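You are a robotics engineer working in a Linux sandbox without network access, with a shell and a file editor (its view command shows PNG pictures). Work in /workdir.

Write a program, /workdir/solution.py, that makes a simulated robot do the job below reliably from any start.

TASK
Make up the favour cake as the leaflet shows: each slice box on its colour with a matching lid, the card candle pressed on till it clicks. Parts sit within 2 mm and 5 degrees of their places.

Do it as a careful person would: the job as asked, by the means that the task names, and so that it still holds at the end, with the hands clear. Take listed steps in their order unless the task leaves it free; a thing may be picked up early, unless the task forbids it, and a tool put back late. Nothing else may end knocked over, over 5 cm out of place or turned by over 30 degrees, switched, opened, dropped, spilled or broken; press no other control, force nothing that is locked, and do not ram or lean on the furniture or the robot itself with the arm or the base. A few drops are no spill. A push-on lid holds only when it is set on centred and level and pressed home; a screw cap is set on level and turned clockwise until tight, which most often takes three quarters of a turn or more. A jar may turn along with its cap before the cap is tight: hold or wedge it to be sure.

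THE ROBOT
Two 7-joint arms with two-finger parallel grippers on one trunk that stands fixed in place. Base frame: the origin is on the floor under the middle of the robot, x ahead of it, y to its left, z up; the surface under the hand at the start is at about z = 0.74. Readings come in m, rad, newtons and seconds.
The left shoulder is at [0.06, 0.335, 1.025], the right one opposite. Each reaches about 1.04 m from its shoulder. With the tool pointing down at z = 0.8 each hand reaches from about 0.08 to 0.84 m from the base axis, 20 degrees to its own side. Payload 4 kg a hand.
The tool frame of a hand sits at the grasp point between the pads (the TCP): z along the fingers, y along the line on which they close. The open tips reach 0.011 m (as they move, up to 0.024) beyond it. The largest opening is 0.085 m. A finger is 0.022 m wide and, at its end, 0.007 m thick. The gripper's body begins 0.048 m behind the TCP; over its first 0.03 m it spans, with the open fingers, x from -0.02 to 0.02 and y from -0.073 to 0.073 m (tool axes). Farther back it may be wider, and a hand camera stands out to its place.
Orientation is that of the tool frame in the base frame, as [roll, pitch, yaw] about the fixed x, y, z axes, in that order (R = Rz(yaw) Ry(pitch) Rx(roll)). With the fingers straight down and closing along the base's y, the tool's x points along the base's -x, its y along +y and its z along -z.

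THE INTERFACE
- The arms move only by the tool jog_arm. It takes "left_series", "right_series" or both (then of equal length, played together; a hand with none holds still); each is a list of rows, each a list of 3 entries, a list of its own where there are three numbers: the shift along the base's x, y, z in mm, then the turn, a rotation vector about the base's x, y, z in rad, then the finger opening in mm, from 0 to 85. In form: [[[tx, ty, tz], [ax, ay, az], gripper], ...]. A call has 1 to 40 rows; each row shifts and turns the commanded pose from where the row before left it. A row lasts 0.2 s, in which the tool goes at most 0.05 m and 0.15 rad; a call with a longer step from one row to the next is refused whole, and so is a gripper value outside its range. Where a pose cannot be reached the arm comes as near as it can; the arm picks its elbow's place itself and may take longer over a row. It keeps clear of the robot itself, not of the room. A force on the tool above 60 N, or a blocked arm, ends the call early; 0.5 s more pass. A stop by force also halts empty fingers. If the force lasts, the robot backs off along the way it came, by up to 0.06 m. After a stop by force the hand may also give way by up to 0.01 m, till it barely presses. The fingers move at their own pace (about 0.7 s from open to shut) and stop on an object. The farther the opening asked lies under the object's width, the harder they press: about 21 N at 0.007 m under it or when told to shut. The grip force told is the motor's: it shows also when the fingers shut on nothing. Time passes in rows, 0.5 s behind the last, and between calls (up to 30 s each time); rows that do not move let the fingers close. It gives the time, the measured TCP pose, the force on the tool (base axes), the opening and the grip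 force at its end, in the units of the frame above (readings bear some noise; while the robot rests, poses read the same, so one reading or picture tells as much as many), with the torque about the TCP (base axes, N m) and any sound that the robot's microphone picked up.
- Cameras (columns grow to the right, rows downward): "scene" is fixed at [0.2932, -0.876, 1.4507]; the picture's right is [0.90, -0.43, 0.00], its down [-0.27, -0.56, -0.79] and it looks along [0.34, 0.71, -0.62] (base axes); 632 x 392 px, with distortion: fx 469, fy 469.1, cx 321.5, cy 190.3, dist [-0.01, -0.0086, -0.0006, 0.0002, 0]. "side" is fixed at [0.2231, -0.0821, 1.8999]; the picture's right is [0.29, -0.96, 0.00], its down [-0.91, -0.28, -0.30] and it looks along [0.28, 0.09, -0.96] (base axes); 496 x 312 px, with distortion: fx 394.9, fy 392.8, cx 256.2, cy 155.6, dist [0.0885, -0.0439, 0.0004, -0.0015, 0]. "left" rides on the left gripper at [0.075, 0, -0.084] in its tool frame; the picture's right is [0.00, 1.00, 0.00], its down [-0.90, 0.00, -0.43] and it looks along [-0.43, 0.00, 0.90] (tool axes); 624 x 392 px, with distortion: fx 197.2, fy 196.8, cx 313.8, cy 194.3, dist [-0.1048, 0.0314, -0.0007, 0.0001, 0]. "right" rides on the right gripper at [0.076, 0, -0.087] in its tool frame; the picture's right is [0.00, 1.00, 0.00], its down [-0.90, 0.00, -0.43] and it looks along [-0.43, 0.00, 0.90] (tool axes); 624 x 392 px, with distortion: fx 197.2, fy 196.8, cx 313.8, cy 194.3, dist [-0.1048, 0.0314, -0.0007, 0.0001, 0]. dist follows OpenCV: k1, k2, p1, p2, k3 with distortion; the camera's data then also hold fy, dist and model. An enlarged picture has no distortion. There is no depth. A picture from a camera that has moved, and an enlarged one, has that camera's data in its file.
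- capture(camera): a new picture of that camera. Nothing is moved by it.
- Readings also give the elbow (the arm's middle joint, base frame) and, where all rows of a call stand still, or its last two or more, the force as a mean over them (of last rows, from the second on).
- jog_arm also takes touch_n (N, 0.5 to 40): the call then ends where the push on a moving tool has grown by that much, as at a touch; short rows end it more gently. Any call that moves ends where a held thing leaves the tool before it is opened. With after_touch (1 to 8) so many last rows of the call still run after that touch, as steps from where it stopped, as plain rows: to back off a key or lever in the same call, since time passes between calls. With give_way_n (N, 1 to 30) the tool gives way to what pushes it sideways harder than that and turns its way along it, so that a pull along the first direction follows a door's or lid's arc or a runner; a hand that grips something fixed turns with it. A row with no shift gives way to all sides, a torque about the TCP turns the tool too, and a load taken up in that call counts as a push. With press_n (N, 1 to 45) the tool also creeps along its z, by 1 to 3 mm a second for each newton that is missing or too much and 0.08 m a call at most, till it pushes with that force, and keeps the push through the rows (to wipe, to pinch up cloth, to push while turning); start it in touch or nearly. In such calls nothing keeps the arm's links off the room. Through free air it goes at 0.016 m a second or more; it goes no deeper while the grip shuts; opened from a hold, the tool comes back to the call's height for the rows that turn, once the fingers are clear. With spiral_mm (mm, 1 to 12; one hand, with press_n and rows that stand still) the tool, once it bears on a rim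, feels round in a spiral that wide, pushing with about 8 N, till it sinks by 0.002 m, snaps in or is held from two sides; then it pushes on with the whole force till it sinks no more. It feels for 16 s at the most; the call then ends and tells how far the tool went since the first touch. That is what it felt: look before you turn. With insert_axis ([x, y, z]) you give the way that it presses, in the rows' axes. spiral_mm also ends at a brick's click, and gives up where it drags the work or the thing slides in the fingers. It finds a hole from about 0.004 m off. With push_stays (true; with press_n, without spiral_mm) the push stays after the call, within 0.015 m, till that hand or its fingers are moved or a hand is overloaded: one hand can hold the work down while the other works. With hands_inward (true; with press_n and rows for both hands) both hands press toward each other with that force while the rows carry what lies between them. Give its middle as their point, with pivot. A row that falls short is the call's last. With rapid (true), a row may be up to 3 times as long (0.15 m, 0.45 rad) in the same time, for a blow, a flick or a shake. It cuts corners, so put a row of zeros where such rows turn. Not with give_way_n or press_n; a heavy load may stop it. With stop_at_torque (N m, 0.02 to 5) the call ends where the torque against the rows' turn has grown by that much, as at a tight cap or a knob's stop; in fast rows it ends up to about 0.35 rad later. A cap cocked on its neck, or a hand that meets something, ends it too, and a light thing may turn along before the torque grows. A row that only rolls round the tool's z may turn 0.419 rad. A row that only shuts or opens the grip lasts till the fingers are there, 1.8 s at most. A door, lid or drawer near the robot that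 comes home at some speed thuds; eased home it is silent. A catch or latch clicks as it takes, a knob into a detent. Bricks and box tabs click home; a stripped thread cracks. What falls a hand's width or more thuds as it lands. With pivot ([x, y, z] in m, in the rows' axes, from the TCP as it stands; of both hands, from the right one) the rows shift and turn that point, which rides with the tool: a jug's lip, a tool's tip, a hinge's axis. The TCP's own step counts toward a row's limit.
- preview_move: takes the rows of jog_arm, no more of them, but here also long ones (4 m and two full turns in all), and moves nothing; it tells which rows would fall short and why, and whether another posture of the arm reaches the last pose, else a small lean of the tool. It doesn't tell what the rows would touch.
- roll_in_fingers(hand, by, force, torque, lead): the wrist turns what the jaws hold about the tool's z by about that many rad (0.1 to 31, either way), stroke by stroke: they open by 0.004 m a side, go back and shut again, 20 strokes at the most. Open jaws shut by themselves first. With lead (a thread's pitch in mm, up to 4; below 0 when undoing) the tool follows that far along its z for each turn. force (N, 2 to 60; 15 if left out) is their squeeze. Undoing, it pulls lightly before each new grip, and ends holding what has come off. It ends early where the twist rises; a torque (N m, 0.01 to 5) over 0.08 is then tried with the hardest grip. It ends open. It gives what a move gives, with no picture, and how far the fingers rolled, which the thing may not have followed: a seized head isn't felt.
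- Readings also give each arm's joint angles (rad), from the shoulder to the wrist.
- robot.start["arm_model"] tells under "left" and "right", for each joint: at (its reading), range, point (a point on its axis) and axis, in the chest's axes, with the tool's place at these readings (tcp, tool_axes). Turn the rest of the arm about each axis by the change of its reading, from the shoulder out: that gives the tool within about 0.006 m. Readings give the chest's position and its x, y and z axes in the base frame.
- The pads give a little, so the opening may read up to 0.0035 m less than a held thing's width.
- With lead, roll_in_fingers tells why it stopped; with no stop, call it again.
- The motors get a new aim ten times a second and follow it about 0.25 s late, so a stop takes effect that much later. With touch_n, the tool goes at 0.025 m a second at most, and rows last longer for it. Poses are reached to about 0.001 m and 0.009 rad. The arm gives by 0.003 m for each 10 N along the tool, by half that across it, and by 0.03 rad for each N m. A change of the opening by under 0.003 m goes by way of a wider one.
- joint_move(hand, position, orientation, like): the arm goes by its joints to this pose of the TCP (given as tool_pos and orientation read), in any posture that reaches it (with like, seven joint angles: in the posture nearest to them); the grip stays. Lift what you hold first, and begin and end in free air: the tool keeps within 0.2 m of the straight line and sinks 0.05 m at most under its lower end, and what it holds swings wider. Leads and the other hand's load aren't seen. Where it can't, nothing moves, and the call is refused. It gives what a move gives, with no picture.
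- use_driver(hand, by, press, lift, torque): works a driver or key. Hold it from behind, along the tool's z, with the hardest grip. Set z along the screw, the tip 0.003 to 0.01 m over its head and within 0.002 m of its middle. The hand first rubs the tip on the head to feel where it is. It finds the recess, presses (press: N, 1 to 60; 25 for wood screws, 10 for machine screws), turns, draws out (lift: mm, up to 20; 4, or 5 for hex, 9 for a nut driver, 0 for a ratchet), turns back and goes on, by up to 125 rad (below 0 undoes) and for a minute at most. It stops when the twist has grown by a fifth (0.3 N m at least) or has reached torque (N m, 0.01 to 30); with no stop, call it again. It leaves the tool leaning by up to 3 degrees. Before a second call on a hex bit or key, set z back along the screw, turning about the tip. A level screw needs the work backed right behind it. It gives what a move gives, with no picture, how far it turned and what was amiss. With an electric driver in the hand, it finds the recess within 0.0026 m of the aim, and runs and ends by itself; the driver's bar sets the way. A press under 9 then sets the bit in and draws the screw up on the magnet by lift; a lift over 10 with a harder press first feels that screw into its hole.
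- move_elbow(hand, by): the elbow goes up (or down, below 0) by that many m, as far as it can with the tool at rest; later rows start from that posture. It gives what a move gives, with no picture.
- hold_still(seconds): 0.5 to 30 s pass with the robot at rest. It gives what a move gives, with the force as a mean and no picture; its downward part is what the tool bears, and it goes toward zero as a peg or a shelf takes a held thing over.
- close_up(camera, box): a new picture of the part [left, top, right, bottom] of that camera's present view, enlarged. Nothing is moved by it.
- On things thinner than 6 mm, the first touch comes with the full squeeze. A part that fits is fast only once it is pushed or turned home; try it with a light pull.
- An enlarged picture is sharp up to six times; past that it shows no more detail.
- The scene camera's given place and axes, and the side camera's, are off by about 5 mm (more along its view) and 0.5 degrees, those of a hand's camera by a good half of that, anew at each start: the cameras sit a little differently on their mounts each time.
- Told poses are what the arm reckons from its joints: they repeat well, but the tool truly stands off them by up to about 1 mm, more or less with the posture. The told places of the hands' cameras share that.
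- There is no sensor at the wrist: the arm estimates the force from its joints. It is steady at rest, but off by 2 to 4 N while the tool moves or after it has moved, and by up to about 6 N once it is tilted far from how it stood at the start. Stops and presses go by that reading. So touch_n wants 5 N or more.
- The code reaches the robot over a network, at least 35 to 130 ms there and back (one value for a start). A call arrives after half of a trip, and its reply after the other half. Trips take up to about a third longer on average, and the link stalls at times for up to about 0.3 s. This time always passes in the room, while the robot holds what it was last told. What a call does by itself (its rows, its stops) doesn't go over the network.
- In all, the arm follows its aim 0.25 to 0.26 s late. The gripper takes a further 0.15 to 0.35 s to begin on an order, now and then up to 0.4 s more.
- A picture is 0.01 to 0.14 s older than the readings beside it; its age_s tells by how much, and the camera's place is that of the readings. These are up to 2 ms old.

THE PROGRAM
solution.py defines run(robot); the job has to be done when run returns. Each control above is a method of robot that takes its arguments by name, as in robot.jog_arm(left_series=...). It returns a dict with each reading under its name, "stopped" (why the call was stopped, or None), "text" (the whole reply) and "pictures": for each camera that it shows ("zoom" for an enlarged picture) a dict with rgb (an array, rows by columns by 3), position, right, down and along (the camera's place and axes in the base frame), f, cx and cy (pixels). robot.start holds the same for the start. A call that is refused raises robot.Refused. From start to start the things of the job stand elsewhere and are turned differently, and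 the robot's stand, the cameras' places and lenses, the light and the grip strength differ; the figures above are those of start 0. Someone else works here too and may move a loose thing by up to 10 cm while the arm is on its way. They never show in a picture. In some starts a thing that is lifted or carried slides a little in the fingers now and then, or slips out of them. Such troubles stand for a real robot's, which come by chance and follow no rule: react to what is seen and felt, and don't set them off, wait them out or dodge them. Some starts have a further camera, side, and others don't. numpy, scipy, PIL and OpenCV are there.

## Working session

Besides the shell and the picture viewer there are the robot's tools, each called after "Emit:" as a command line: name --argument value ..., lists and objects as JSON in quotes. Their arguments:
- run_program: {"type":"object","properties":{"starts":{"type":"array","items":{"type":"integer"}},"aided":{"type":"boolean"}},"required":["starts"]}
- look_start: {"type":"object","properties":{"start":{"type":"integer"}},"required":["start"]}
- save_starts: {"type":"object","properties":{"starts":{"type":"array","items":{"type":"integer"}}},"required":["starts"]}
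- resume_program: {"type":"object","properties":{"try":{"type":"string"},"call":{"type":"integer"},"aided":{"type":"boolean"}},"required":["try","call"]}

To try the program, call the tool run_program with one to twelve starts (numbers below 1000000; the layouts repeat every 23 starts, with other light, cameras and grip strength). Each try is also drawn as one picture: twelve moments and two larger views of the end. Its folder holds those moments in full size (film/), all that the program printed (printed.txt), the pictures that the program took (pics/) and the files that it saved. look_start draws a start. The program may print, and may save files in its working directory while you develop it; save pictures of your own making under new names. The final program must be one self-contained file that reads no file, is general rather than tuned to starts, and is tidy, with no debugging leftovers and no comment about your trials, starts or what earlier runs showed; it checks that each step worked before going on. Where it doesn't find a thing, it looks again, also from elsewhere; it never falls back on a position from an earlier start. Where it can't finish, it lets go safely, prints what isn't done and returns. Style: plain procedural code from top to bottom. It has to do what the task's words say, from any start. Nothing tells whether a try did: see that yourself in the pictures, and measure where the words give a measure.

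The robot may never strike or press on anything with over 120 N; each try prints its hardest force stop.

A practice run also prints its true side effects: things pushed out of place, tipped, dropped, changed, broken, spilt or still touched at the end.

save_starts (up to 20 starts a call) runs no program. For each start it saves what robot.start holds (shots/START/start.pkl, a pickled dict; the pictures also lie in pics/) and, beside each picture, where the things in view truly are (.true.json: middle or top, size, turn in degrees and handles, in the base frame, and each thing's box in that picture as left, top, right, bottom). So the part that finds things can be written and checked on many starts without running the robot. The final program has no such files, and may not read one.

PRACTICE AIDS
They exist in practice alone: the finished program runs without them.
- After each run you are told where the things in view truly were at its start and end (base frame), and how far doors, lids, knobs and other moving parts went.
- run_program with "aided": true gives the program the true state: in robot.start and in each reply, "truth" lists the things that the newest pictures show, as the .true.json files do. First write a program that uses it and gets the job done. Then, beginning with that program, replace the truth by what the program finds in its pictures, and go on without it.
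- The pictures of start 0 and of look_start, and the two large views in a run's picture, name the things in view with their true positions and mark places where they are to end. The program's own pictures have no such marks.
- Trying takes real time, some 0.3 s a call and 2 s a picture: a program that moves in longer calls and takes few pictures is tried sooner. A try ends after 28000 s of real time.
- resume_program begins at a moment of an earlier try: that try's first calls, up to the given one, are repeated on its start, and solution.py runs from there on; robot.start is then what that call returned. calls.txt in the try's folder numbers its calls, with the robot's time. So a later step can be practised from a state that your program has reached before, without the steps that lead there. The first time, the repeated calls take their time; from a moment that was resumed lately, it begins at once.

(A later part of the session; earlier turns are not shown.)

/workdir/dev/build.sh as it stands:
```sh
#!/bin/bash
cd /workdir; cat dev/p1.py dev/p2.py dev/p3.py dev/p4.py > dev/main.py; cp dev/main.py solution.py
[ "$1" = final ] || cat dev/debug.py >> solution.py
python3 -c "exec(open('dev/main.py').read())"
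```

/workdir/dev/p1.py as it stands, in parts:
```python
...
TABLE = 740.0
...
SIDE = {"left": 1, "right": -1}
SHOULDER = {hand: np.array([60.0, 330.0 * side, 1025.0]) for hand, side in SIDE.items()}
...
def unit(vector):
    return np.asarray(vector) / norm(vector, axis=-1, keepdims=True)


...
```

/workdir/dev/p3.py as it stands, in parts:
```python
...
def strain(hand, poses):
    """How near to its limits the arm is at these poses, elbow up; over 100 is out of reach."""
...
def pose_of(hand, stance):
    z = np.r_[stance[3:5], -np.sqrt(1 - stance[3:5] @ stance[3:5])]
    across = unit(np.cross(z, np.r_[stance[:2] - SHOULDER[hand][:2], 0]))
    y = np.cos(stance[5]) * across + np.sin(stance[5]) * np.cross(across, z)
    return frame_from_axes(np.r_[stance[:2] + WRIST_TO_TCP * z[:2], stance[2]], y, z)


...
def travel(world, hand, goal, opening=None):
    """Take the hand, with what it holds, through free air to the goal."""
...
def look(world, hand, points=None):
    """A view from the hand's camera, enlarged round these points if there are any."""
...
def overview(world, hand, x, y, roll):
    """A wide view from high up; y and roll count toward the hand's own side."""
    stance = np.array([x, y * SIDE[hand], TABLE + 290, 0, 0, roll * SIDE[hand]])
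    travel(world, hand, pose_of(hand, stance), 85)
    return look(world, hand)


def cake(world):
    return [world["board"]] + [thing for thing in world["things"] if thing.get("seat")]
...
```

```bash
cd /workdir && cat dev/p4.py; cat dev/debug.py
```

```text
# ---------------------------------------------------------------- planning a transfer

def grasp_pose(tip, closing, way, lean):
    """A tool pose that leans from straight down toward a way, with its fingertips at tip."""
    z = np.sin(lean) * way - np.cos(lean) * UP
    return frame_from_axes(tip - TCP_TO_TIP * z, closing, z)


def grasps_of(kind):
    """Tool poses in a part's frame, with their costs.

    A box is pinched by one wall, a lid is taken by its knob, the candle near its top.
    """
    poses, costs = [], []
    if kind == "box":
        outline = at_height(wedge(HELD_WIDTH["box"] / 2), 0)
        holds = [((outline[i] + outline[i + 1]) / 2, sign * unit(outline[i + 1] - outline[i]),
                  0.0 if i == 1 else 0.6) for i in range(3) for sign in (-1, 1)]
    else:
        middle = np.array([KNOB_X if kind == "lid" else 0.0, 0, 0])
        holds = [(middle, way, 0.0) for way in at_height(polygon(1, 24), 0)]
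    for middle, way, cost in holds:
        for lean in np.radians(np.arange(-52, 53, 4)):
            rise = 11 * abs(np.sin(lean))
            if kind == "box":
                depth = 25 - 7 * abs(lean)
                tip = middle + way * depth * np.tan(lean) / 2 + UP * (45 - depth + rise)
            elif kind == "lid":
                shift = np.sign(lean) * 11 * (np.cos(lean) - 1 + abs(lean))
                tip = middle + way * shift + UP * (PLATE + 2 + rise)
            else:
                tip = middle + 16 * (way * np.sin(lean) - UP * np.cos(lean)) + UP * 69
            poses.append(grasp_pose(tip, np.cross(UP, way), way, lean))
            costs.append(cost + 1.5 * abs(lean) + 3 * lean ** 2)
    return np.array(poses), np.array(costs)


def grasp_room(world, part, pose, grasp):
    """The room for the open hand at this grasp of a part that is at this pose."""
    points = moved(pose @ grasp, OPEN_HANDS[part["kind"]])
    return clearance(points, besides(world, part))


def best_grasp(world, part, source, targets):
    """The cheapest (cost, hand, grasp, target) that takes the part from source to a target."""
    grasps, costs = GRASPS[part["kind"]]
    options = []
    for hand in SIDE:
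        taking = costs + strain(hand, source @ grasps) + 100 * ((source @ grasps)[:, 2, 2] > -0.5)
        for target in targets:
            total = taking + strain(hand, target @ grasps) + 0.4 * (hand != world["active"])
            options += [(total[i], hand, grasps[i], target) for i in np.flatnonzero(total < 100)]
    best = (np.inf, None, None, None)
    for cost, hand, grasp, target in sorted(options, key=lambda option: option[0])[:400]:
        if cost >= best[0]:
            break
        room = min(grasp_room(world, part, pose, grasp) for pose in (source, target))
        cost += max(0.0, 8 - room) / 5
        if room > 2 and cost < best[0]:
            best = (cost, hand, grasp, target)
    return best


def seat_poses(world, seat):
    """The poses in which a part sits at this seat, given as (kind, pocket)."""
    kind, pocket = seat
    board = world["board"]["pose"]
    if kind == "candle":
        return [board @ frame(16 * UP, UP * k * np.pi / 12) for k in range(24)]
    if kind == "lid":
        box = next(thing for thing in cake(world) if thing.get("seat") == ("box", pocket))
        return [box["pose"] @ frame(UP * (45 - PLUG))]
    return [board @ frame(turn=UP * pocket * SIXTH) @ frame((45.5, 0, 6))]


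def free_spots(world, part):
    """A few places on the bare table, among the things, where a part can be set down."""
    things = [thing for thing in besides(world, part) if thing["kind"] != "leaflet"]
    used = ConvexHull(world["used"]).equations
    spots = np.mgrid[400:720:20, -460:461:20].reshape(2, -1).T
    spots = spots[(spots @ used[:, :2].T + used[:, 2]).max(1) < 0]
    room = np.min([norm(spots - thing["pose"][:2, 3], axis=1)
                   - {"board": 105, "candle": 70}.get(thing["kind"], 45) for thing in things], axis=0)
    cost = norm(spots - part["pose"][:2, 3], axis=1) / 3 + abs(spots[:, 0] - 520)
    cost += 10 * np.maximum(0, 75 - room)
    chosen = []
    for spot in spots[cost.argsort()][:np.count_nonzero(room > 50)]:
        if all(norm(spot - other) > 120 for other in chosen):
            chosen.append(spot)
    return chosen[:5]


def plan_transfer(world, part, seat):
    """(cost, hand, grasp, stop): stop is a place on the table for a change of grip, or None."""
    seats = seat_poses(world, seat)
    best = best_grasp(world, part, part["pose"], seats)[:3] + (None,)
    if best[0] > REGRIP_COST + 1 and part["kind"] != "candle":
        for spot in free_spots(world, part):
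            for yaw in np.arange(12) * np.pi / 6:
                stop = on_table(*spot, yaw)
                cost, hand, grasp, _ = best_grasp(world, part, part["pose"], [stop])
                cost += REGRIP_COST + norm(spot - part["pose"][:2, 3]) / 500
                if cost < best[0]:
                    cost += best_grasp(world, part, stop, seats)[0]
                if cost < best[0]:
                    best = (cost, hand, grasp, stop)
    return best


GRASPS = {kind: grasps_of(kind) for kind in HELD_WIDTH}
OPEN_HANDS = {kind: hand_skin(width + 18) for kind, width in HELD_WIDTH.items()}
REGRIP_COST = 4.0


# ---------------------------------------------------------------- handling a part

def backed_off(pose, distance):
    return pose @ frame((0, 0, -distance))


def pick_up(world, part, hand, grasp):
    kind = part["kind"]
    above = backed_off(part["pose"] @ grasp, 50 / max(0.65, -(part["pose"] @ grasp)[2, 2]))
    travel(world, hand, above, HELD_WIDTH[kind] + 18)
    view = look(world, hand, corners_of([part], 12))
    if not refit(world, view, [part], (3, 3, 1.5, 0.01, 0.01, 0.05), 0.6):
        forget(world, part)
        raise RuntimeError("the %s is no longer where it was" % name_of(part))
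    goal = part["pose"] @ grasp
    straight(world, hand, backed_off(goal, norm(above[:3, 3] - goal[:3, 3]) - 5))
    if not straight(world, hand, goal, 5.0, touch_n=8):
        straight(world, hand, above)
        forget(world, part)
        raise RuntimeError("the fingers met something on their way to the %s" % name_of(part))
    settle(world, hand, goal, [TCP_TO_TIP * UP], 0.8)
    set_opening(world, hand, 0)
    world.update(held=part, in_hand=inv(grasp))
    check_held(world, hand)
    straight(world, hand, raised(world["tool"][hand], 20), 5.0)
    check_held(world, hand)


def measure_in_hand(world, hand, view):
    """See how the part sits in the fingers by now."""
    part, tool = world["held"], world["tool"][hand]
    check_held(world, hand)
    pads = moved(tool, 12 * UP)
    for spread, least in (((2, 0.04), 0.7), ((5, 0.15), 0.6), ((9, 0.3), 0.55)):
        if refit(world, view, [part], np.repeat(spread, 3), least, pads):
            world["in_hand"] = inv(tool) @ part["pose"]
            return
    raise RuntimeError("the %s cannot be made out in the fingers" % name_of(part))


def measure_cake(world, view):
    for spread, least in (((1.5, 0.012), 0.6), ((6, 0.06), 0.5)):
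        spread = (spread[0], spread[0], 1.0, 0.005, 0.005, spread[1])
        if refit(world, view, cake(world), spread, least):
            return
    raise RuntimeError("the board is not where it was")


def nearest_seat(world, part, seat):
    """The part's seat; for the round candle, turned as the candle is."""
    pose = seat_poses(world, seat)[0]
    if part["kind"] == "candle":
        pose = pose @ frame(turn=UP * yaw_of(inv(pose) @ part["pose"]))
    return pose


def aim(world, hand, seat):
    """The tool pose that seats the held part, from one picture of the part and the cake."""
    part = world["held"]
    check_held(world, hand)
    seated = dict(part, pose=nearest_seat(world, part, seat))
    middle = moved(world["board"]["pose"], at_height(hexagon(60), 20 if seat[0] == "box" else 50))
    view = look(world, hand, np.vstack([corners_of([part, seated], 8), middle]))
    measure_in_hand(world, hand, view)
    measure_cake(world, view)
    return nearest_seat(world, part, seat) @ inv(world["in_hand"])


def let_go(world, hand):
    """Open the fingers a little and draw them back along their own length."""
    set_opening(world, hand, min(85.0, width_of(world, hand) + 12))
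    world["held"] = None
    tool = world["tool"][hand]
    straight(world, hand, backed_off(tool, 42 / max(0.65, -tool[2, 2])), 15.0)


def set_down(world, hand, stop):
    """Stand the held part on the table."""
    part = world["held"]
    travel(world, hand, raised(stop, 56) @ inv(world["in_hand"]))
    measure_in_hand(world, hand, look(world, hand, corners_of([part], 12)))
    straight(world, hand, raised(stop, 50) @ inv(world["in_hand"]))
    straight(world, hand, raised(stop, -1) @ inv(world["in_hand"]), 4.0, touch_n=7)
    check_held(world, hand)
    let_go(world, hand)


def insert(world, hand, seat, target):
    """Carry the held part over its seat and lower it in."""
    kind = seat[0]
    clear, lip = {"box": (58, 14), "lid": (24, PLUG), "candle": (52, 12)}[kind]
    travel(world, hand, raised(target, clear) @ inv(world["in_hand"]))
    goal = aim(world, hand, seat)
    straight(world, hand, raised(goal, clear - 4))
    straight(world, hand, raised(goal, lip + 3), 5.0, touch_n=8)
    for _ in range(5):
        goal = aim(world, hand, seat)
        foot = moved(world["in_hand"], at_height(polygon(1, 3) if kind == "candle" else wedge(3), 0))
        settle(world, hand, raised(goal, lip + 1.5), foot, 0.3)
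        straight(world, hand, raised(goal, -1.0), 2.0, touch_n=6)
        check_held(world, hand)
        short = (world["tool"][hand] - goal)[2, 3]
        if short < (8 if kind == "candle" else 1.5):
            return goal
        straight(world, hand, raised(world["tool"][hand], max(lip + 5 - short, 5)), 5.0)
    raise RuntimeError("the %s does not go in" % name_of(world["held"]))


def press_candle(world, hand, goal):
    """Press the held candle down on the peg. Returns whether it clicked."""
    for force in (10, 16, 24, 34):
        if "click" in world["reading"]["text"]:
            return True
        straight(world, hand, raised(goal, -12), 1.0, touch_n=force)
    return "click" in world["reading"]["text"]


def check_seated(world, hand, part, seat):
    """Look at a part that has been let go; if it sits right, it becomes part of the cake."""
    part["pose"] = nearest_seat(world, part, seat)
    view = look(world, hand, corners_of([part, world["board"]]))
    measure_cake(world, view)
    if not any(refit(world, view, [part], np.repeat(spread, 3), 0.6) for spread in ((1, 0.02), (4, 0.12))):
        forget(world, part)
        raise RuntimeError("the %s is not where it was put" % name_of(part))
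    seated = nearest_seat(world, part, seat)
    offset = inv(seated) @ part["pose"]
    miss = step_between(np.eye(4), offset)
    if norm(miss[:2]) > 1.4 or abs(miss[2]) > 1.5 or norm(miss[3:]) > 0.06:
        raise RuntimeError("the %s does not sit right" % name_of(part))
    part.update(seat=seat, pose=seated @ frame(miss[:3] * (1, 1, 0), UP * miss[5]))


# ---------------------------------------------------------------- the job

def loose(world, kind, colour):
    return [thing for thing in world["things"]
            if thing["kind"] == kind and thing["colour"] == colour and not thing.get("seat")]


def search(world, found):
    """Look over the table, first near where something went missing, until found() holds."""
    stations = [(hand, x, y, roll) for hand in SIDE for x, y, roll in
                ((640, 200, 1.6), (520, 380, -1.6), (480, 60, 1.6), (700, 400, -1.6),
                 (660, 60, -1.6), (600, 480, 1.6), (480, 250, 0.0))]
    stations.sort(key=lambda s: norm(world["last_seen"][:2] - (s[1], (s[2] + 50 * s[3]) * SIDE[s[0]])))
    for hand, x, y, roll in stations:
        if found():
            return
        scan(world, hand, overview(world, hand, x, y, roll))


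def survey(world):
    """Find everything on the table, and calibrate both hand cameras."""
    for hand in SIDE:
        park(world, hand)
    for hand in ("right", "left"):
        if world["board"] is None:
            find_board(world, hand)
        calibrate(world, hand)
        for x, y, roll in ((640, 200, 1.6), (560, 340, -1.6)):
            scan(world, hand, overview(world, hand, x, y, roll))
    world["last_seen"] = world["board"]["pose"][:3, 3]
    search(world, lambda: [count(world, kind) for kind in HELD_WIDTH] == [6, 6, 1])
    world["used"] = [thing["pose"][:2, 3] for thing in world["things"]]


def fill(world, seat):
    """One attempt to bring the right part to a seat, or a step nearer to it."""
    kind, pocket = seat
    colour = None if kind == "candle" else world["colours"][pocket]
    search(world, lambda: loose(world, kind, colour))
    plans = [(plan_transfer(world, part, seat), part) for part in loose(world, kind, colour)]
    plans = [plan for plan in plans if plan[0][0] < np.inf]
    if not plans:
        raise RuntimeError("no %s is in sight and in reach" % name_of({"kind": kind, "colour": colour}))
    (_, hand, grasp, stop), part = min(plans, key=lambda plan: plan[0][0])
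    target = best_grasp(world, part, part["pose"], seat_poses(world, seat))[3]
    pick_up(world, part, hand, grasp)
    if stop is not None:
        return set_down(world, hand, stop)
    goal = insert(world, hand, seat, target)
    if kind == "candle":
        press_candle(world, hand, goal)
    let_go(world, hand)
    check_seated(world, hand, part, seat)


def new_world(robot):
    world = {"robot": robot, "things": [], "board": None, "held": None, "active": None,
             "opening": {hand: 85 for hand in SIDE}, "cameras": {}}
    note(world, robot.start)
    for hand in SIDE:
        picture = robot.start["pictures"][hand]
        view = make_view(picture, np.eye(4), 1)
        view["fingers"] = placed(finger_solids(85), world["tool"][hand], 3.0)
        world["cameras"][hand] = {
            "mount": inv(world["tool"][hand]) @ view["pose"], "error": np.eye(4),
            "lens": view["lens"], "dist": np.array(picture["dist"], float),
            "size": np.array(view["rgb"].shape[1::-1]), "grey": table_grey(view)}
    return world


def run(robot):
    world = new_world(robot)
    survey(world)
    places = [seat_poses(world, ("box", pocket))[0][:3, 3] for pocket in range(6)]
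    far = sorted(range(6), key=lambda pocket: -places[pocket][0])[:3]
    pockets = sorted(range(6), key=lambda k: (k not in far, -norm(places[k] - SHOULDER["left"])))
    seats = [(kind, pocket) for kind in ("box", "lid") for pocket in pockets] + [("candle", None)]
    for seat in seats:
        for _ in range(4):
            if any(thing.get("seat") == seat for thing in world["things"]):
                break
            try:
                fill(world, seat)
            except RuntimeError as trouble:
                print(trouble)
                if world["held"]:
                    return
        else:
            return
    park(world, world["active"])


# ======== debug wrapper (not part of the final program)
import pickle as _pk, time as _time, builtins as _b, traceback as _tb
_LOG=open('log.txt','w'); _ST={'call':0,'t':0,'view':0}; _FITS=[]; _VIEWS={}; _SUM=[]; _CK={}
def _log(*a): _b.print('[%d %.0fs]'%(_ST['call'],_ST['t']),*a,file=_LOG,flush=True)
def print(*a): _log('PRINT',*a); _SUM.append('[%d] '%_ST['call']+' '.join(map(str,a)))
def _p(p): return None if p is None else (p[:3,3].round(1).tolist(),np.degrees(Rotation.from_matrix(p[:3,:3]).as_euler('xyz')).round(1).tolist())
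class _R:
    def __init__(s,r): s.r=r; s.start=r.start; s.Refused=r.Refused
    def __getattr__(s,n):
        def f(**k):
            r=getattr(s.r,n)(**k); _ST['call']+=1; _ST['t']=r.get('time_s',_ST['t'])
            if n in('capture','close_up'):
                _ST['pic']=list(r['pictures'].values())[0]; _ST['truth']=r.get('truth'); return r
            h=k.get('hand') or ('left' if 'left_series' in k else 'right')
            x=[l[:200] for l in r['text'].split('\n') if not l.startswith(('left_','right_','chest','time','left joints','right joints'))]
            _log('  .',n,h,len(k.get(h+'_series',[])),{a:b for a,b in k.items() if 'series' not in a and a!='hand'} or '',np.round(np.array(r[h+'_tool_pos'])*1000,1).tolist(),'F',r[h+'_contact_force'],'w',r[h+'_width'],r[h+'_grip_force'],'q',r[h+'_joint angles'][3:],('!! '+str(x)) if x else '')
            return r
        return f
def _wrap(name,before=None,after=None):
    g=globals()
    if name not in g: return
    o=g[name]
    def f(*a,**k):
        if before: before(*a,**k)
        t=_time.time(); r=o(*a,**k); t=_time.time()-t
        if after: after(r,*a,**k)
        if t>8 and name.startswith('plan'): _log('SLOW',name,round(t))
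        return r
    g[name]=f
def _look(v,world,hand,*a,**k):
    v['id']=_ST['call']; pic=dict(_ST['pic']); pic['rgb']=cv2.imencode('.png',np.ascontiguousarray(pic['rgb']))[1]
    _VIEWS[v['id']]=dict(pic=pic,hand=hand,error=world['cameras'][hand]['error'],grey=world['cameras'][hand]['grey'],fingers=v['fingers'],tool=world['tool'][hand],things=[dict(t) for t in world['things']],truth=_ST['truth'])
def _fit(r,v,things,others,spread,pivot=None):
    if _ST.get('quiet'): return
    _FITS.append(dict(view=v.get('id'),things=[dict(t) for t in things],others=[dict(t) for t in others],spread=spread,pivot=pivot,result=r))
    _log('  fit#%d'%(len(_FITS)-1),things[0]['kind'],len(things),_p(r[0]@things[0]['pose']),'share %.2f'%r[1],'moved %.1f'%norm((r[0]@things[0]['pose']-things[0]['pose'])[:3,3]))
def _seated(r,world,hand,part,seat):
    o=inv(nearest_seat(world,part,seat))@_FITS[-1]['result'][0]@_FITS[-1]['things'][0]['pose']; _log('SEATED',seat,_p(o))
def _ck(world,*a):
    _log('FILL',*a); _CK[_ST['call']]=_pk.dumps({k:v for k,v in world.items() if k!='robot'})
_wrap('look',None,_look); _wrap('fit',None,_fit); _wrap('check_seated',None,_seated); _wrap('fill',_ck)
_wrap('calibrate',None,lambda r,w,h:_log('CAL',h,_p(w['cameras'][h]['error']),_p(w['board']['pose']),w['colours'],w['cameras'][h]['grey']))
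_wrap('least_squares',None,lambda r,*a,**k:_log('  residuals',r.fun.round(1).tolist()))
_wrap('find_leaflet',None,lambda r,*a:_log('LEAFLET',_p(r)))
_wrap('survey',None,lambda r,w:[_log('THING',t['kind'],t.get('colour'),_p(t['pose'])) for t in w['things']])
_wrap('plan_transfer',None,lambda r,w,p,s:_log('PLAN',name_of(p),_p(p['pose']),round(r[0],2),r[1],'lean',r[2] is not None and round(np.degrees(np.arccos(min(1,-r[2][2,2])))),'to',_p(r[3]),r[4:]))
_wrap('pick_up',lambda w,p,h,g:_log('PICK',name_of(p),h,_p(p['pose'])))
_wrap('measure_in_hand',lambda w,h,v:_ST.update(ih=w['in_hand']),lambda r,w,h,v:_log('INHAND change',_p(inv(_ST['ih'])@w['in_hand'])))
_wrap('aim',None,lambda r,w,h,s:_log('AIM',_p(inv(nearest_seat(w,w['held'],s))@w['held']['pose']),'goal',r[:3,3].round(1)))
_run=run
def run(robot):
    t=_time.time()
    try: _run(_R(robot))
    except Exception: print(_tb.format_exc()[-700:])
    _pk.dump(dict(fits=_FITS,views=_VIEWS,ck=_CK),open('dbg.pkl','wb'))
    _b.print('\n'.join(_SUM)); _b.print('real %.0f s cpu %.0f s, %d pictures'%(_time.time()-t,_time.process_time(),len(_VIEWS)))
```

```bash
cd /workdir && python3 - <<'E'
s=open('dev/p3.py').read()
old=s[s.index("    stance = np.array([x, y * SIDE[hand], TABLE + 290"):s.index("    return look(world, hand)\n\n\ndef cake")]
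new='''    place = np.array([x, y * SIDE[hand]])
    outward, leans = unit(place - SHOULDER[hand][:2]), np.arange(0, 0.4, 0.03)
    poses = np.array([pose_of(hand, np.r_[place - 400 * lean * outward, TABLE + 290, lean * outward,
                                          roll * SIDE[hand]]) for lean in leans])
    travel(world, hand, poses[np.argmin(strain(hand, poses) + 3 * leans)], 85)
'''
open('dev/p3.py','w').write(s.replace(old,new))
E
dev/build.sh
```

```text
(no output)
```

Emit:
run_program --starts '[0]' --aided true

```text
start 0: the program ran to its end; ended at 238 s after 168 calls; force stops 0; side effects: cake box is still touched; picture: runs/008_start0/film.png
truly, at the start (base frame, m): cake board middle [0.615, -0.02, 0.754], turned -90.0 degrees; pink slice box middle [0.544, 0.192, 0.762], turned -35.0 degrees; pink slice lid middle [0.765, -0.107, 0.754], turned -96.0 degrees; yellow slice box middle [0.751, 0.163, 0.762], turned -110.0 degrees; yellow slice lid middle [0.668, -0.356, 0.754], turned 92.0 degrees; teal slice box middle [0.623, 0.343, 0.762], turned -102.0 degrees; teal slice lid middle [0.551, -0.256, 0.754], turned -83.0 degrees; pink slice box middle [0.42, 0.0, 0.762], turned -86.0 degrees; pink slice lid middle [0.355, -0.375, 0.754], turned 95.0 degrees; yellow slice box middle [0.4, 0.31, 0.762], turned -112.0 degrees; yellow slice lid middle [0.712, -0.253, 0.754], turned 30.0 degrees; teal slice box middle [0.75, 0.309, 0.762], turned -79.0 degrees; teal slice lid middle [0.82, -0.403, 0.754], turned 129.0 degrees; card candle middle [0.756, 0.072, 0.8], turned -73.0 degrees; peg block middle [0.756, 0.072, 0.75], turned -73.0 degrees
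truly, at the end (base frame, m): cake board middle [0.624, -0.012, 0.754], turned -89.0 degrees; pink slice box middle [0.544, 0.192, 0.762], turned -35.0 degrees; pink slice lid middle [0.765, -0.107, 0.754], turned -96.0 degrees; yellow slice box middle [0.751, 0.163, 0.762], turned -110.0 degrees; yellow slice lid middle [0.668, -0.356, 0.754], turned 92.0 degrees; teal slice box middle [0.648, -0.05, 0.768], turned -149.0 degrees; teal slice lid middle [0.551, -0.256, 0.754], turned -83.0 degrees; pink slice box middle [0.669, -0.011, 0.768], turned -89.0 degrees; pink slice lid middle [0.355, -0.375, 0.754], turned 95.0 degrees; yellow slice box middle [0.647, 0.027, 0.782], turned -28.0 degrees; yellow slice lid middle [0.712, -0.253, 0.754], turned 30.0 degrees; teal slice box middle [0.75, 0.309, 0.762], turned -79.0 degrees; teal slice lid middle [0.82, -0.403, 0.754], turned 129.0 degrees; card candle middle [0.756, 0.072, 0.8], turned -73.0 degrees; peg block middle [0.756, 0.072, 0.75], turned -73.0 degrees; leaflet middle [0.913, -0.011, 0.873], turned -90.0 degrees
[168] the yellow box does not go in
real 209 s cpu 16 s, 50 pictures
```

```bash
cd /workdir && grep -v '  \. ' runs/008_start0/log.txt | cut -c1-220 | head -150
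```

```text
[6 15s]   fit#0 board 1 ([613.2, -18.4, 740.9], [0.0, -0.1, 0.3]) share 0.90 moved 1.5
[8 21s] LEAFLET ([820.0, -9.0, 740.0], [0.0, 0.0, 0.0])
[10 24s]   fit#1 board 1 ([614.1, -21.0, 742.0], [-0.1, -0.0, 0.3]) share 0.88 moved 2.9
[12 27s]   fit#2 board 1 ([615.3, -17.9, 742.0], [-0.0, -0.1, 0.3]) share 0.92 moved 3.3
[14 31s]   fit#3 board 1 ([613.8, -19.0, 742.3], [0.0, -0.2, 0.3]) share 0.93 moved 1.9
[17 36s]   fit#4 board 1 ([612.8, -21.8, 741.7], [0.0, -0.0, 0.3]) share 0.95 moved 3.0
[17 36s]   residuals [-2.6, -0.0, -0.4, -0.1, -0.3, -0.0, 1.2, 2.3, -0.1, 0.5, -0.6, -0.1, 2.0, -0.2, 0.5, -0.1, -1.0, 0.3, -0.6, -2.0, -0.5, -0.2, -0.3, -0.2, 0.6, -0.2, 0.3, -0.2, -0.4, 0.5]
[17 36s] CAL right ([1.8, -0.7, 2.0], [-0.1, -0.1, 0.2]) ([614.1, -19.9, 740.0], [0.0, 0.0, 0.1]) ['pink', 'yellow', 'teal', 'pink', 'yellow', 'teal'] [0.98654747 1.001783   1.0126268 ]
[20 43s]   fit#5 lid 1 ([711.1, -253.6, 740.7], [-0.1, -0.0, 119.7]) share 1.00 moved 0.8
[20 43s]   fit#6 lid 1 ([705.6, -256.1, 768.8], [154.0, -0.1, 121.3]) share 0.49 moved 1.2
[20 43s]   fit#7 lid 1 ([710.8, -254.2, 767.8], [179.9, -0.0, 119.8]) share 0.55 moved 0.6
[21 43s]   fit#8 lid 1 ([667.7, -356.9, 740.9], [0.2, -0.0, -177.9]) share 0.86 moved 1.1
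[21 43s]   fit#9 lid 1 ([667.9, -355.4, 767.6], [-180.0, -0.1, -177.8]) share 0.52 moved 1.1
[21 43s]   fit#10 lid 1 ([666.5, -350.3, 768.4], [-153.9, -0.0, -179.1]) share 0.43 moved 1.6
[21 43s]   fit#11 lid 1 ([664.4, -351.5, 769.5], [-160.2, 11.1, -175.3]) share 0.46 moved 2.2
[21 43s]   fit#12 lid 1 ([670.3, -349.9, 762.8], [-140.4, -20.3, 171.7]) share 0.39 moved 0.6
[22 43s]   fit#13 lid 1 ([549.5, -256.3, 740.3], [0.0, 0.1, 6.8]) share 0.75 moved 0.3
[22 43s]   fit#14 lid 1 ([553.1, -261.1, 768.2], [-154.1, -0.0, 5.2]) share 0.42 moved 0.3
[22 43s]   fit#15 lid 1 ([550.9, -257.9, 768.1], [179.9, 0.0, 6.8]) share 0.42 moved 1.3
[22 43s]   fit#16 lid 1 ([555.8, -259.8, 770.1], [-160.2, 11.3, 7.2]) share 0.52 moved 1.0
[22 43s]   fit#17 lid 1 ([560.1, -256.7, 769.4], [180.0, 46.5, 10.3]) share 0.42 moved 2.3
[23 43s]   fit#18 lid 1 ([764.9, -106.6, 740.1], [0.1, -0.1, -6.2]) share 0.83 moved 0.1
[23 43s]   fit#19 lid 1 ([762.8, -109.8, 765.9], [179.5, 0.3, -6.2]) share 0.76 moved 2.3
[24 43s]   fit#20 lid 1 ([351.8, -376.9, 739.6], [-0.0, 0.0, -175.2]) share 0.71 moved 0.4
[24 43s]   fit#21 lid 1 ([363.4, -373.8, 767.0], [-179.9, -0.0, -174.7]) share 0.47 moved 3.0
[25 43s]   fit#22 candle 1 ([755.3, 73.5, 748.3], [-0.0, 0.1, -0.0]) share 0.91 moved 1.7
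[28 43s]   fit#23 lid 1 ([736.1, 171.6, 762.0], [-140.2, -20.2, -39.8]) share 0.08 moved 1.2
[28 43s]   fit#24 lid 1 ([741.2, 171.2, 768.8], [-154.0, -0.0, -18.1]) share 0.08 moved 1.7
[28 43s]   fit#25 lid 1 ([742.5, 174.8, 771.8], [-160.0, 11.1, -17.6]) share 0.17 moved 3.4
[28 43s]   fit#26 lid 1 ([748.2, 174.4, 768.8], [179.9, 46.7, -152.9]) share 0.07 moved 0.6
[28 43s]   fit#27 lid 1 ([741.7, 158.1, 762.5], [140.2, -20.3, 96.6]) share 0.08 moved 0.8
[31 54s]   fit#28 lid 1 ([821.3, -403.0, 740.3], [0.2, 0.1, -141.0]) share 0.95 moved 0.5
[35 62s]   fit#29 board 1 ([622.5, -16.2, 729.5], [-0.0, 0.3, 0.2]) share 0.95 moved 14.0
[37 66s]   fit#30 board 1 ([616.9, -12.4, 729.3], [-0.2, -0.1, 0.2]) share 0.95 moved 6.7
[39 70s]   fit#31 board 1 ([611.4, -20.1, 728.9], [0.1, -0.4, 0.2]) share 0.95 moved 9.5
[42 74s]   fit#32 board 1 ([616.2, -24.4, 729.0], [0.4, -0.2, 0.2]) share 0.93 moved 6.4
[42 74s]   residuals [-0.6, 1.5, -0.1, 0.5, -0.1, -0.0, 1.5, 0.1, 0.8, 1.1, -1.0, -0.1, 0.8, -1.4, -0.4, 0.2, -0.9, -0.0, -1.7, -0.2, -0.8, 0.8, -0.8, 0.1, 0.3, -0.6, -1.8, -0.9, -0.1, -0.1]
[42 74s] CAL left ([0.8, -1.8, -12.5], [-0.3, -0.0, -0.0]) ([616.5, -18.1, 740.0], [0.0, 0.0, 0.2]) ['pink', 'yellow', 'teal', 'pink', 'yellow', 'teal'] [1.0029064  1.0046602  0.99370396]
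[45 77s]   fit#33 box 1 ([623.6, 346.2, 786.1], [-179.9, -0.4, -12.2]) share 0.73 moved 1.2
[45 77s]   fit#34 box 1 ([622.5, 347.1, 739.4], [0.5, 0.9, -12.2]) share 0.82 moved 1.2
[46 77s]   fit#35 box 1 ([750.9, 312.1, 741.0], [0.0, -0.1, 11.7]) share 0.89 moved 1.0
[46 77s]   fit#36 box 1 ([750.9, 312.0, 786.0], [-180.0, -0.1, 11.7]) share 0.89 moved 1.1
[47 77s]   fit#37 box 1 ([544.7, 193.8, 741.0], [-0.1, -0.0, 55.6]) share 0.93 moved 1.0
[47 77s]   fit#38 box 1 ([544.5, 193.8, 785.9], [179.9, 0.0, 55.5]) share 0.82 moved 0.9
[48 77s]   fit#39 box 1 ([753.1, 165.1, 741.1], [0.0, -0.1, -19.4]) share 0.87 moved 1.3
[48 77s]   fit#40 box 1 ([753.0, 165.1, 786.1], [-180.0, -0.1, -19.4]) share 0.87 moved 1.2
[49 77s]   fit#41 box 1 ([398.9, 311.8, 740.4], [-0.0, 0.1, -21.5]) share 0.95 moved 0.5
[49 77s]   fit#42 box 1 ([399.0, 311.8, 785.4], [179.9, 0.1, -21.4]) share 0.68 moved 0.9
[55 89s]   fit#43 box 1 ([419.9, 0.3, 785.3], [179.8, 0.1, 4.7]) share 0.79 moved 0.3
[55 89s]   fit#44 box 1 ([420.3, 0.2, 740.7], [-0.2, -0.0, 4.7]) share 0.93 moved 1.0
[55 89s] THING board None ([616.5, -18.1, 740.0], [0.0, 0.0, 0.2])
[55 89s] THING leaflet None ([820.0, -9.0, 740.0], [0.0, 0.0, 0.0])
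[55 89s] THING lid yellow ([711.1, -253.6, 740.7], [-0.1, -0.0, 119.7])
[55 89s] THING lid yellow ([667.7, -356.9, 740.9], [0.2, -0.0, -177.9])
[55 89s] THING lid teal ([549.5, -256.3, 740.3], [0.0, 0.1, 6.8])
[55 89s] THING lid pink ([764.9, -106.6, 740.1], [0.1, -0.1, -6.2])
[55 89s] THING lid pink ([351.8, -376.9, 739.6], [-0.0, 0.0, -175.2])
[55 89s] THING candle None ([755.3, 73.5, 748.3], [-0.0, 0.1, -0.0])
[55 89s] THING block None ([755.3, 73.5, 740.3], [-0.0, 0.1, -0.0])
[55 89s] THING lid teal ([821.3, -403.0, 740.3], [0.2, 0.1, -141.0])
[55 89s] THING box teal ([622.5, 347.1, 739.4], [0.5, 0.9, -12.2])
[55 89s] THING box teal ([750.9, 312.1, 741.0], [0.0, -0.1, 11.7])
[55 89s] THING box pink ([544.7, 193.8, 741.0], [-0.1, -0.0, 55.6])
[55 89s] THING box yellow ([753.1, 165.1, 741.1], [0.0, -0.1, -19.4])
[55 89s] THING box yellow ([398.9, 311.8, 740.4], [-0.0, 0.1, -21.5])
[55 89s] THING box pink ([420.3, 0.2, 740.7], [-0.2, -0.0, 4.7])
[55 89s] FILL ('box', 5)
[55 89s] PLAN teal box ([622.5, 347.1, 739.4], [0.5, 0.9, -12.2]) 0.6 left lean 12 to None ()
[55 89s] PLAN teal box ([750.9, 312.1, 741.0], [0.0, -0.1, 11.7]) 0.68 left lean 0 to None ()
[55 89s] PICK teal box left ([622.5, 347.1, 739.4], [0.5, 0.9, -12.2])
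[57 96s]   fit#45 box 1 ([623.5, 345.0, 741.7], [-0.1, 0.7, -12.3]) share 0.96 moved 3.3
[63 109s]   fit#46 box 1 ([640.3, -57.5, 806.2], [0.6, -0.4, -60.0]) share 0.91 moved 2.5
[63 109s] INHAND change ([0.9, -1.3, 2.0], [0.4, -0.3, 0.1])
[63 109s]   fit#47 board 1 ([615.9, -17.8, 740.7], [0.1, -0.0, 0.2]) share 0.89 moved 1.0
[63 109s] AIM ([1.0, 1.2, 59.5], [0.6, -0.4, -0.1]) goal [651.6 -81.2 791.7]
[66 112s]   fit#48 box 1 ([640.9, -55.9, 764.1], [0.3, 0.2, -59.5]) share 0.89 moved 0.2
[66 112s] INHAND change ([-0.1, -0.1, -0.0], [0.0, 0.0, -0.0])
[66 112s]   fit#49 board 1 ([615.9, -18.1, 741.0], [0.1, -0.1, 0.2]) share 0.85 moved 0.4
[66 112s] AIM ([-0.3, 2.6, 17.2], [0.2, 0.1, 0.3]) goal [651.8 -81.6 792. ]
[75 122s]   fit#50 box 1 ([640.5, -55.7, 762.7], [-0.0, 0.5, -60.0]) share 0.90 moved 0.4
[75 122s] INHAND change ([-0.2, -0.3, -0.0], [-0.3, 0.3, 0.0])
[75 122s]   fit#51 board 1 ([616.2, -16.7, 740.9], [0.1, -0.1, 0.3]) share 0.86 moved 1.4
[75 122s] AIM ([0.4, 1.3, 15.8], [-0.1, 0.4, -0.3]) goal [652.3 -80.1 792.1]
[82 130s]   fit#52 box 1 ([640.7, -55.2, 763.2], [0.4, 0.1, -59.4]) share 0.90 moved 0.4
[82 130s] INHAND change ([-0.2, -0.0, -0.4], [0.2, 0.1, -0.0])
[82 130s]   fit#53 board 1 ([616.7, -15.8, 741.1], [0.1, -0.0, 0.7]) share 0.87 moved 1.1
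[82 130s] AIM ([0.6, 0.5, 16.1], [0.3, -0.0, -0.1]) goal [653.4 -79.  792.6]
[92 141s]   fit#54 board 1 ([617.9, -14.4, 740.7], [0.1, 0.0, 0.9]) share 0.93 moved 1.9
[92 141s]   fit#55 box 1 ([641.2, -54.1, 747.4], [-1.7, 0.2, -59.6]) share 0.94 moved 1.6
[92 141s] SEATED ('box', 5) ([0.6, -0.4, 0.8], [-1.7, 0.1, -0.5])
[92 141s] FILL ('box', 0)
[92 141s] PLAN pink box ([544.7, 193.8, 741.0], [-0.1, -0.0, 55.6]) 0.56 left lean 8 to None ()
[92 141s] PLAN pink box ([420.3, 0.2, 740.7], [-0.2, -0.0, 4.7]) 0.52 left lean 12 to None ()
[92 141s] PICK pink box left ([420.3, 0.2, 740.7], [-0.2, -0.0, 4.7])
[94 146s]   fit#56 box 1 ([421.1, 1.3, 742.2], [-0.1, -0.1, 4.6]) share 0.89 moved 2.1
[100 157s]   fit#57 box 1 ([665.0, -13.3, 805.0], [0.6, -0.1, 1.2]) share 0.78 moved 0.8
[100 157s] INHAND change ([-0.4, 0.7, -0.1], [0.3, -0.1, -0.1])
[100 157s]   fit#58 board 2 ([617.7, -15.3, 740.4], [0.0, 0.1, 0.9]) share 0.71 moved 1.1
[100 157s] AIM ([1.7, 1.3, 58.7], [0.5, -0.2, 0.2]) goal [691.5 -12.  793.5]
[103 161s]   fit#59 box 1 ([664.4, -14.4, 763.9], [0.5, 0.5, 1.3]) share 0.90 moved 0.7
[103 161s] INHAND change ([-0.5, 0.4, -0.3], [0.4, 0.4, 0.1])
[103 161s]   fit#60 board 2 ([617.6, -15.2, 741.2], [-0.3, 0.2, 1.3]) share 0.75 moved 0.9
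[103 161s] AIM ([1.2, -0.4, 16.9], [0.8, 0.3, 0.0]) goal [691.6 -11.2 794.8]
[113 172s]   fit#61 board 2 ([619.2, -15.5, 740.8], [-0.4, 0.3, 1.5]) share 0.85 moved 1.7
[113 172s]   fit#62 box 1 ([664.1, -14.3, 747.4], [0.7, 1.3, 1.2]) share 0.89 moved 1.1
[113 172s] SEATED ('box', 0) ([-0.7, -0.1, 0.9], [1.0, 0.9, -0.3])
[113 172s] FILL ('box', 1)
[113 172s] PLAN yellow box ([753.1, 165.1, 741.1], [0.0, -0.1, -19.4]) 1.03 left lean 8 to None ()
[113 172s] PLAN yellow box ([398.9, 311.8, 740.4], [-0.0, 0.1, -21.5]) 0.46 left lean 4 to None ()
[113 172s] PICK yellow box left ([398.9, 311.8, 740.4], [-0.0, 0.1, -21.5])
[115 175s]   fit#63 box 1 ([400.1, 310.5, 742.1], [-0.1, -0.2, -21.6]) share 0.92 moved 2.4
[121 187s]   fit#64 box 1 ([643.4, 25.5, 804.8], [0.5, -0.2, 61.0]) share 0.88 moved 0.7
[121 187s] INHAND change ([-0.4, 0.5, -0.2], [0.3, -0.1, -0.1])
[121 187s]   fit#65 board 3 ([620.0, -16.1, 740.4], [-0.2, 0.4, 1.2]) share 0.74 moved 1.1
[121 187s] AIM ([1.8, -0.2, 58.7], [0.3, -0.6, -0.2]) goal [655.4  49.1 791.2]
[124 191s]   fit#66 box 1 ([644.0, 24.4, 762.5], [0.5, 0.2, 61.4]) share 0.92 moved 0.1
[124 191s] INHAND change ([-0.0, 0.1, -0.0], [0.1, 0.1, 0.1])
[124 191s]   fit#67 board 3 ([620.6, -15.8, 741.2], [-0.3, 0.3, 1.2]) share 0.71 moved 1.1
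[124 191s] AIM ([0.8, -1.1, 15.6], [0.4, -0.2, 0.3]) goal [656.   49.4 792. ]
[133 200s]   fit#68 box 1 ([645.8, 24.4, 766.0], [-0.5, 0.3, 60.8]) share 0.92 moved 0.3
[133 200s] INHAND change ([0.1, -0.3, 0.1], [-0.2, -0.1, -0.1])
[133 200s]   fit#69 board 3 ([621.4, -14.6, 741.1], [-0.3, 0.3, 1.0]) share 0.70 moved 1.4
[133 200s] AIM ([0.3, -2.4, 19.2], [-0.6, -0.1, -0.2]) goal [656.7  50.5 791.8]
[142 209s]   fit#70 box 1 ([645.6, 24.4, 765.7], [-0.0, 0.2, 61.1]) share 0.89 moved 0.1
[142 209s] INHAND change ([0.0, -0.1, 0.0], [-0.2, -0.1, -0.0])
[142 209s]   fit#71 board 3 ([622.3, -13.8, 741.1], [-0.3, 0.3, 1.3]) share 0.68 moved 1.2
[142 209s] AIM ([-0.9, -2.1, 18.9], [-0.1, -0.2, -0.2]) goal [657.3  51.5 791.8]
[151 218s]   fit#72 box 1 ([646.7, 26.1, 765.5], [0.0, 0.3, 61.5]) share 0.91 moved 0.1
[151 218s] INHAND change ([0.0, -0.0, 0.1], [-0.0, 0.0, -0.0])
[151 218s]   fit#73 board 3 ([623.0, -13.0, 741.1], [-0.3, 0.3, 1.5]) share 0.70 moved 1.1
[151 218s] AIM ([-0.0, -2.2, 18.8], [-0.0, -0.2, -0.1]) goal [657.7  52.5 791.7]
[160 228s]   fit#74 box 1 ([646.7, 27.2, 762.1], [0.4, 0.4, 61.8]) share 0.92 moved 0.6
[160 228s] INHAND change ([-0.2, 0.6, -0.1], [0.6, 0.2, 0.2])
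[160 228s]   fit#75 board 3 ([624.3, -12.3, 741.0], [-0.3, 0.3, 1.8]) share 0.68 moved 1.5
[160 228s] AIM ([-0.3, -1.1, 15.4], [0.3, -0.1, -0.0]) goal [658.9  53.3 791.8]
[168 238s] PRINT the yellow box does not go in
```

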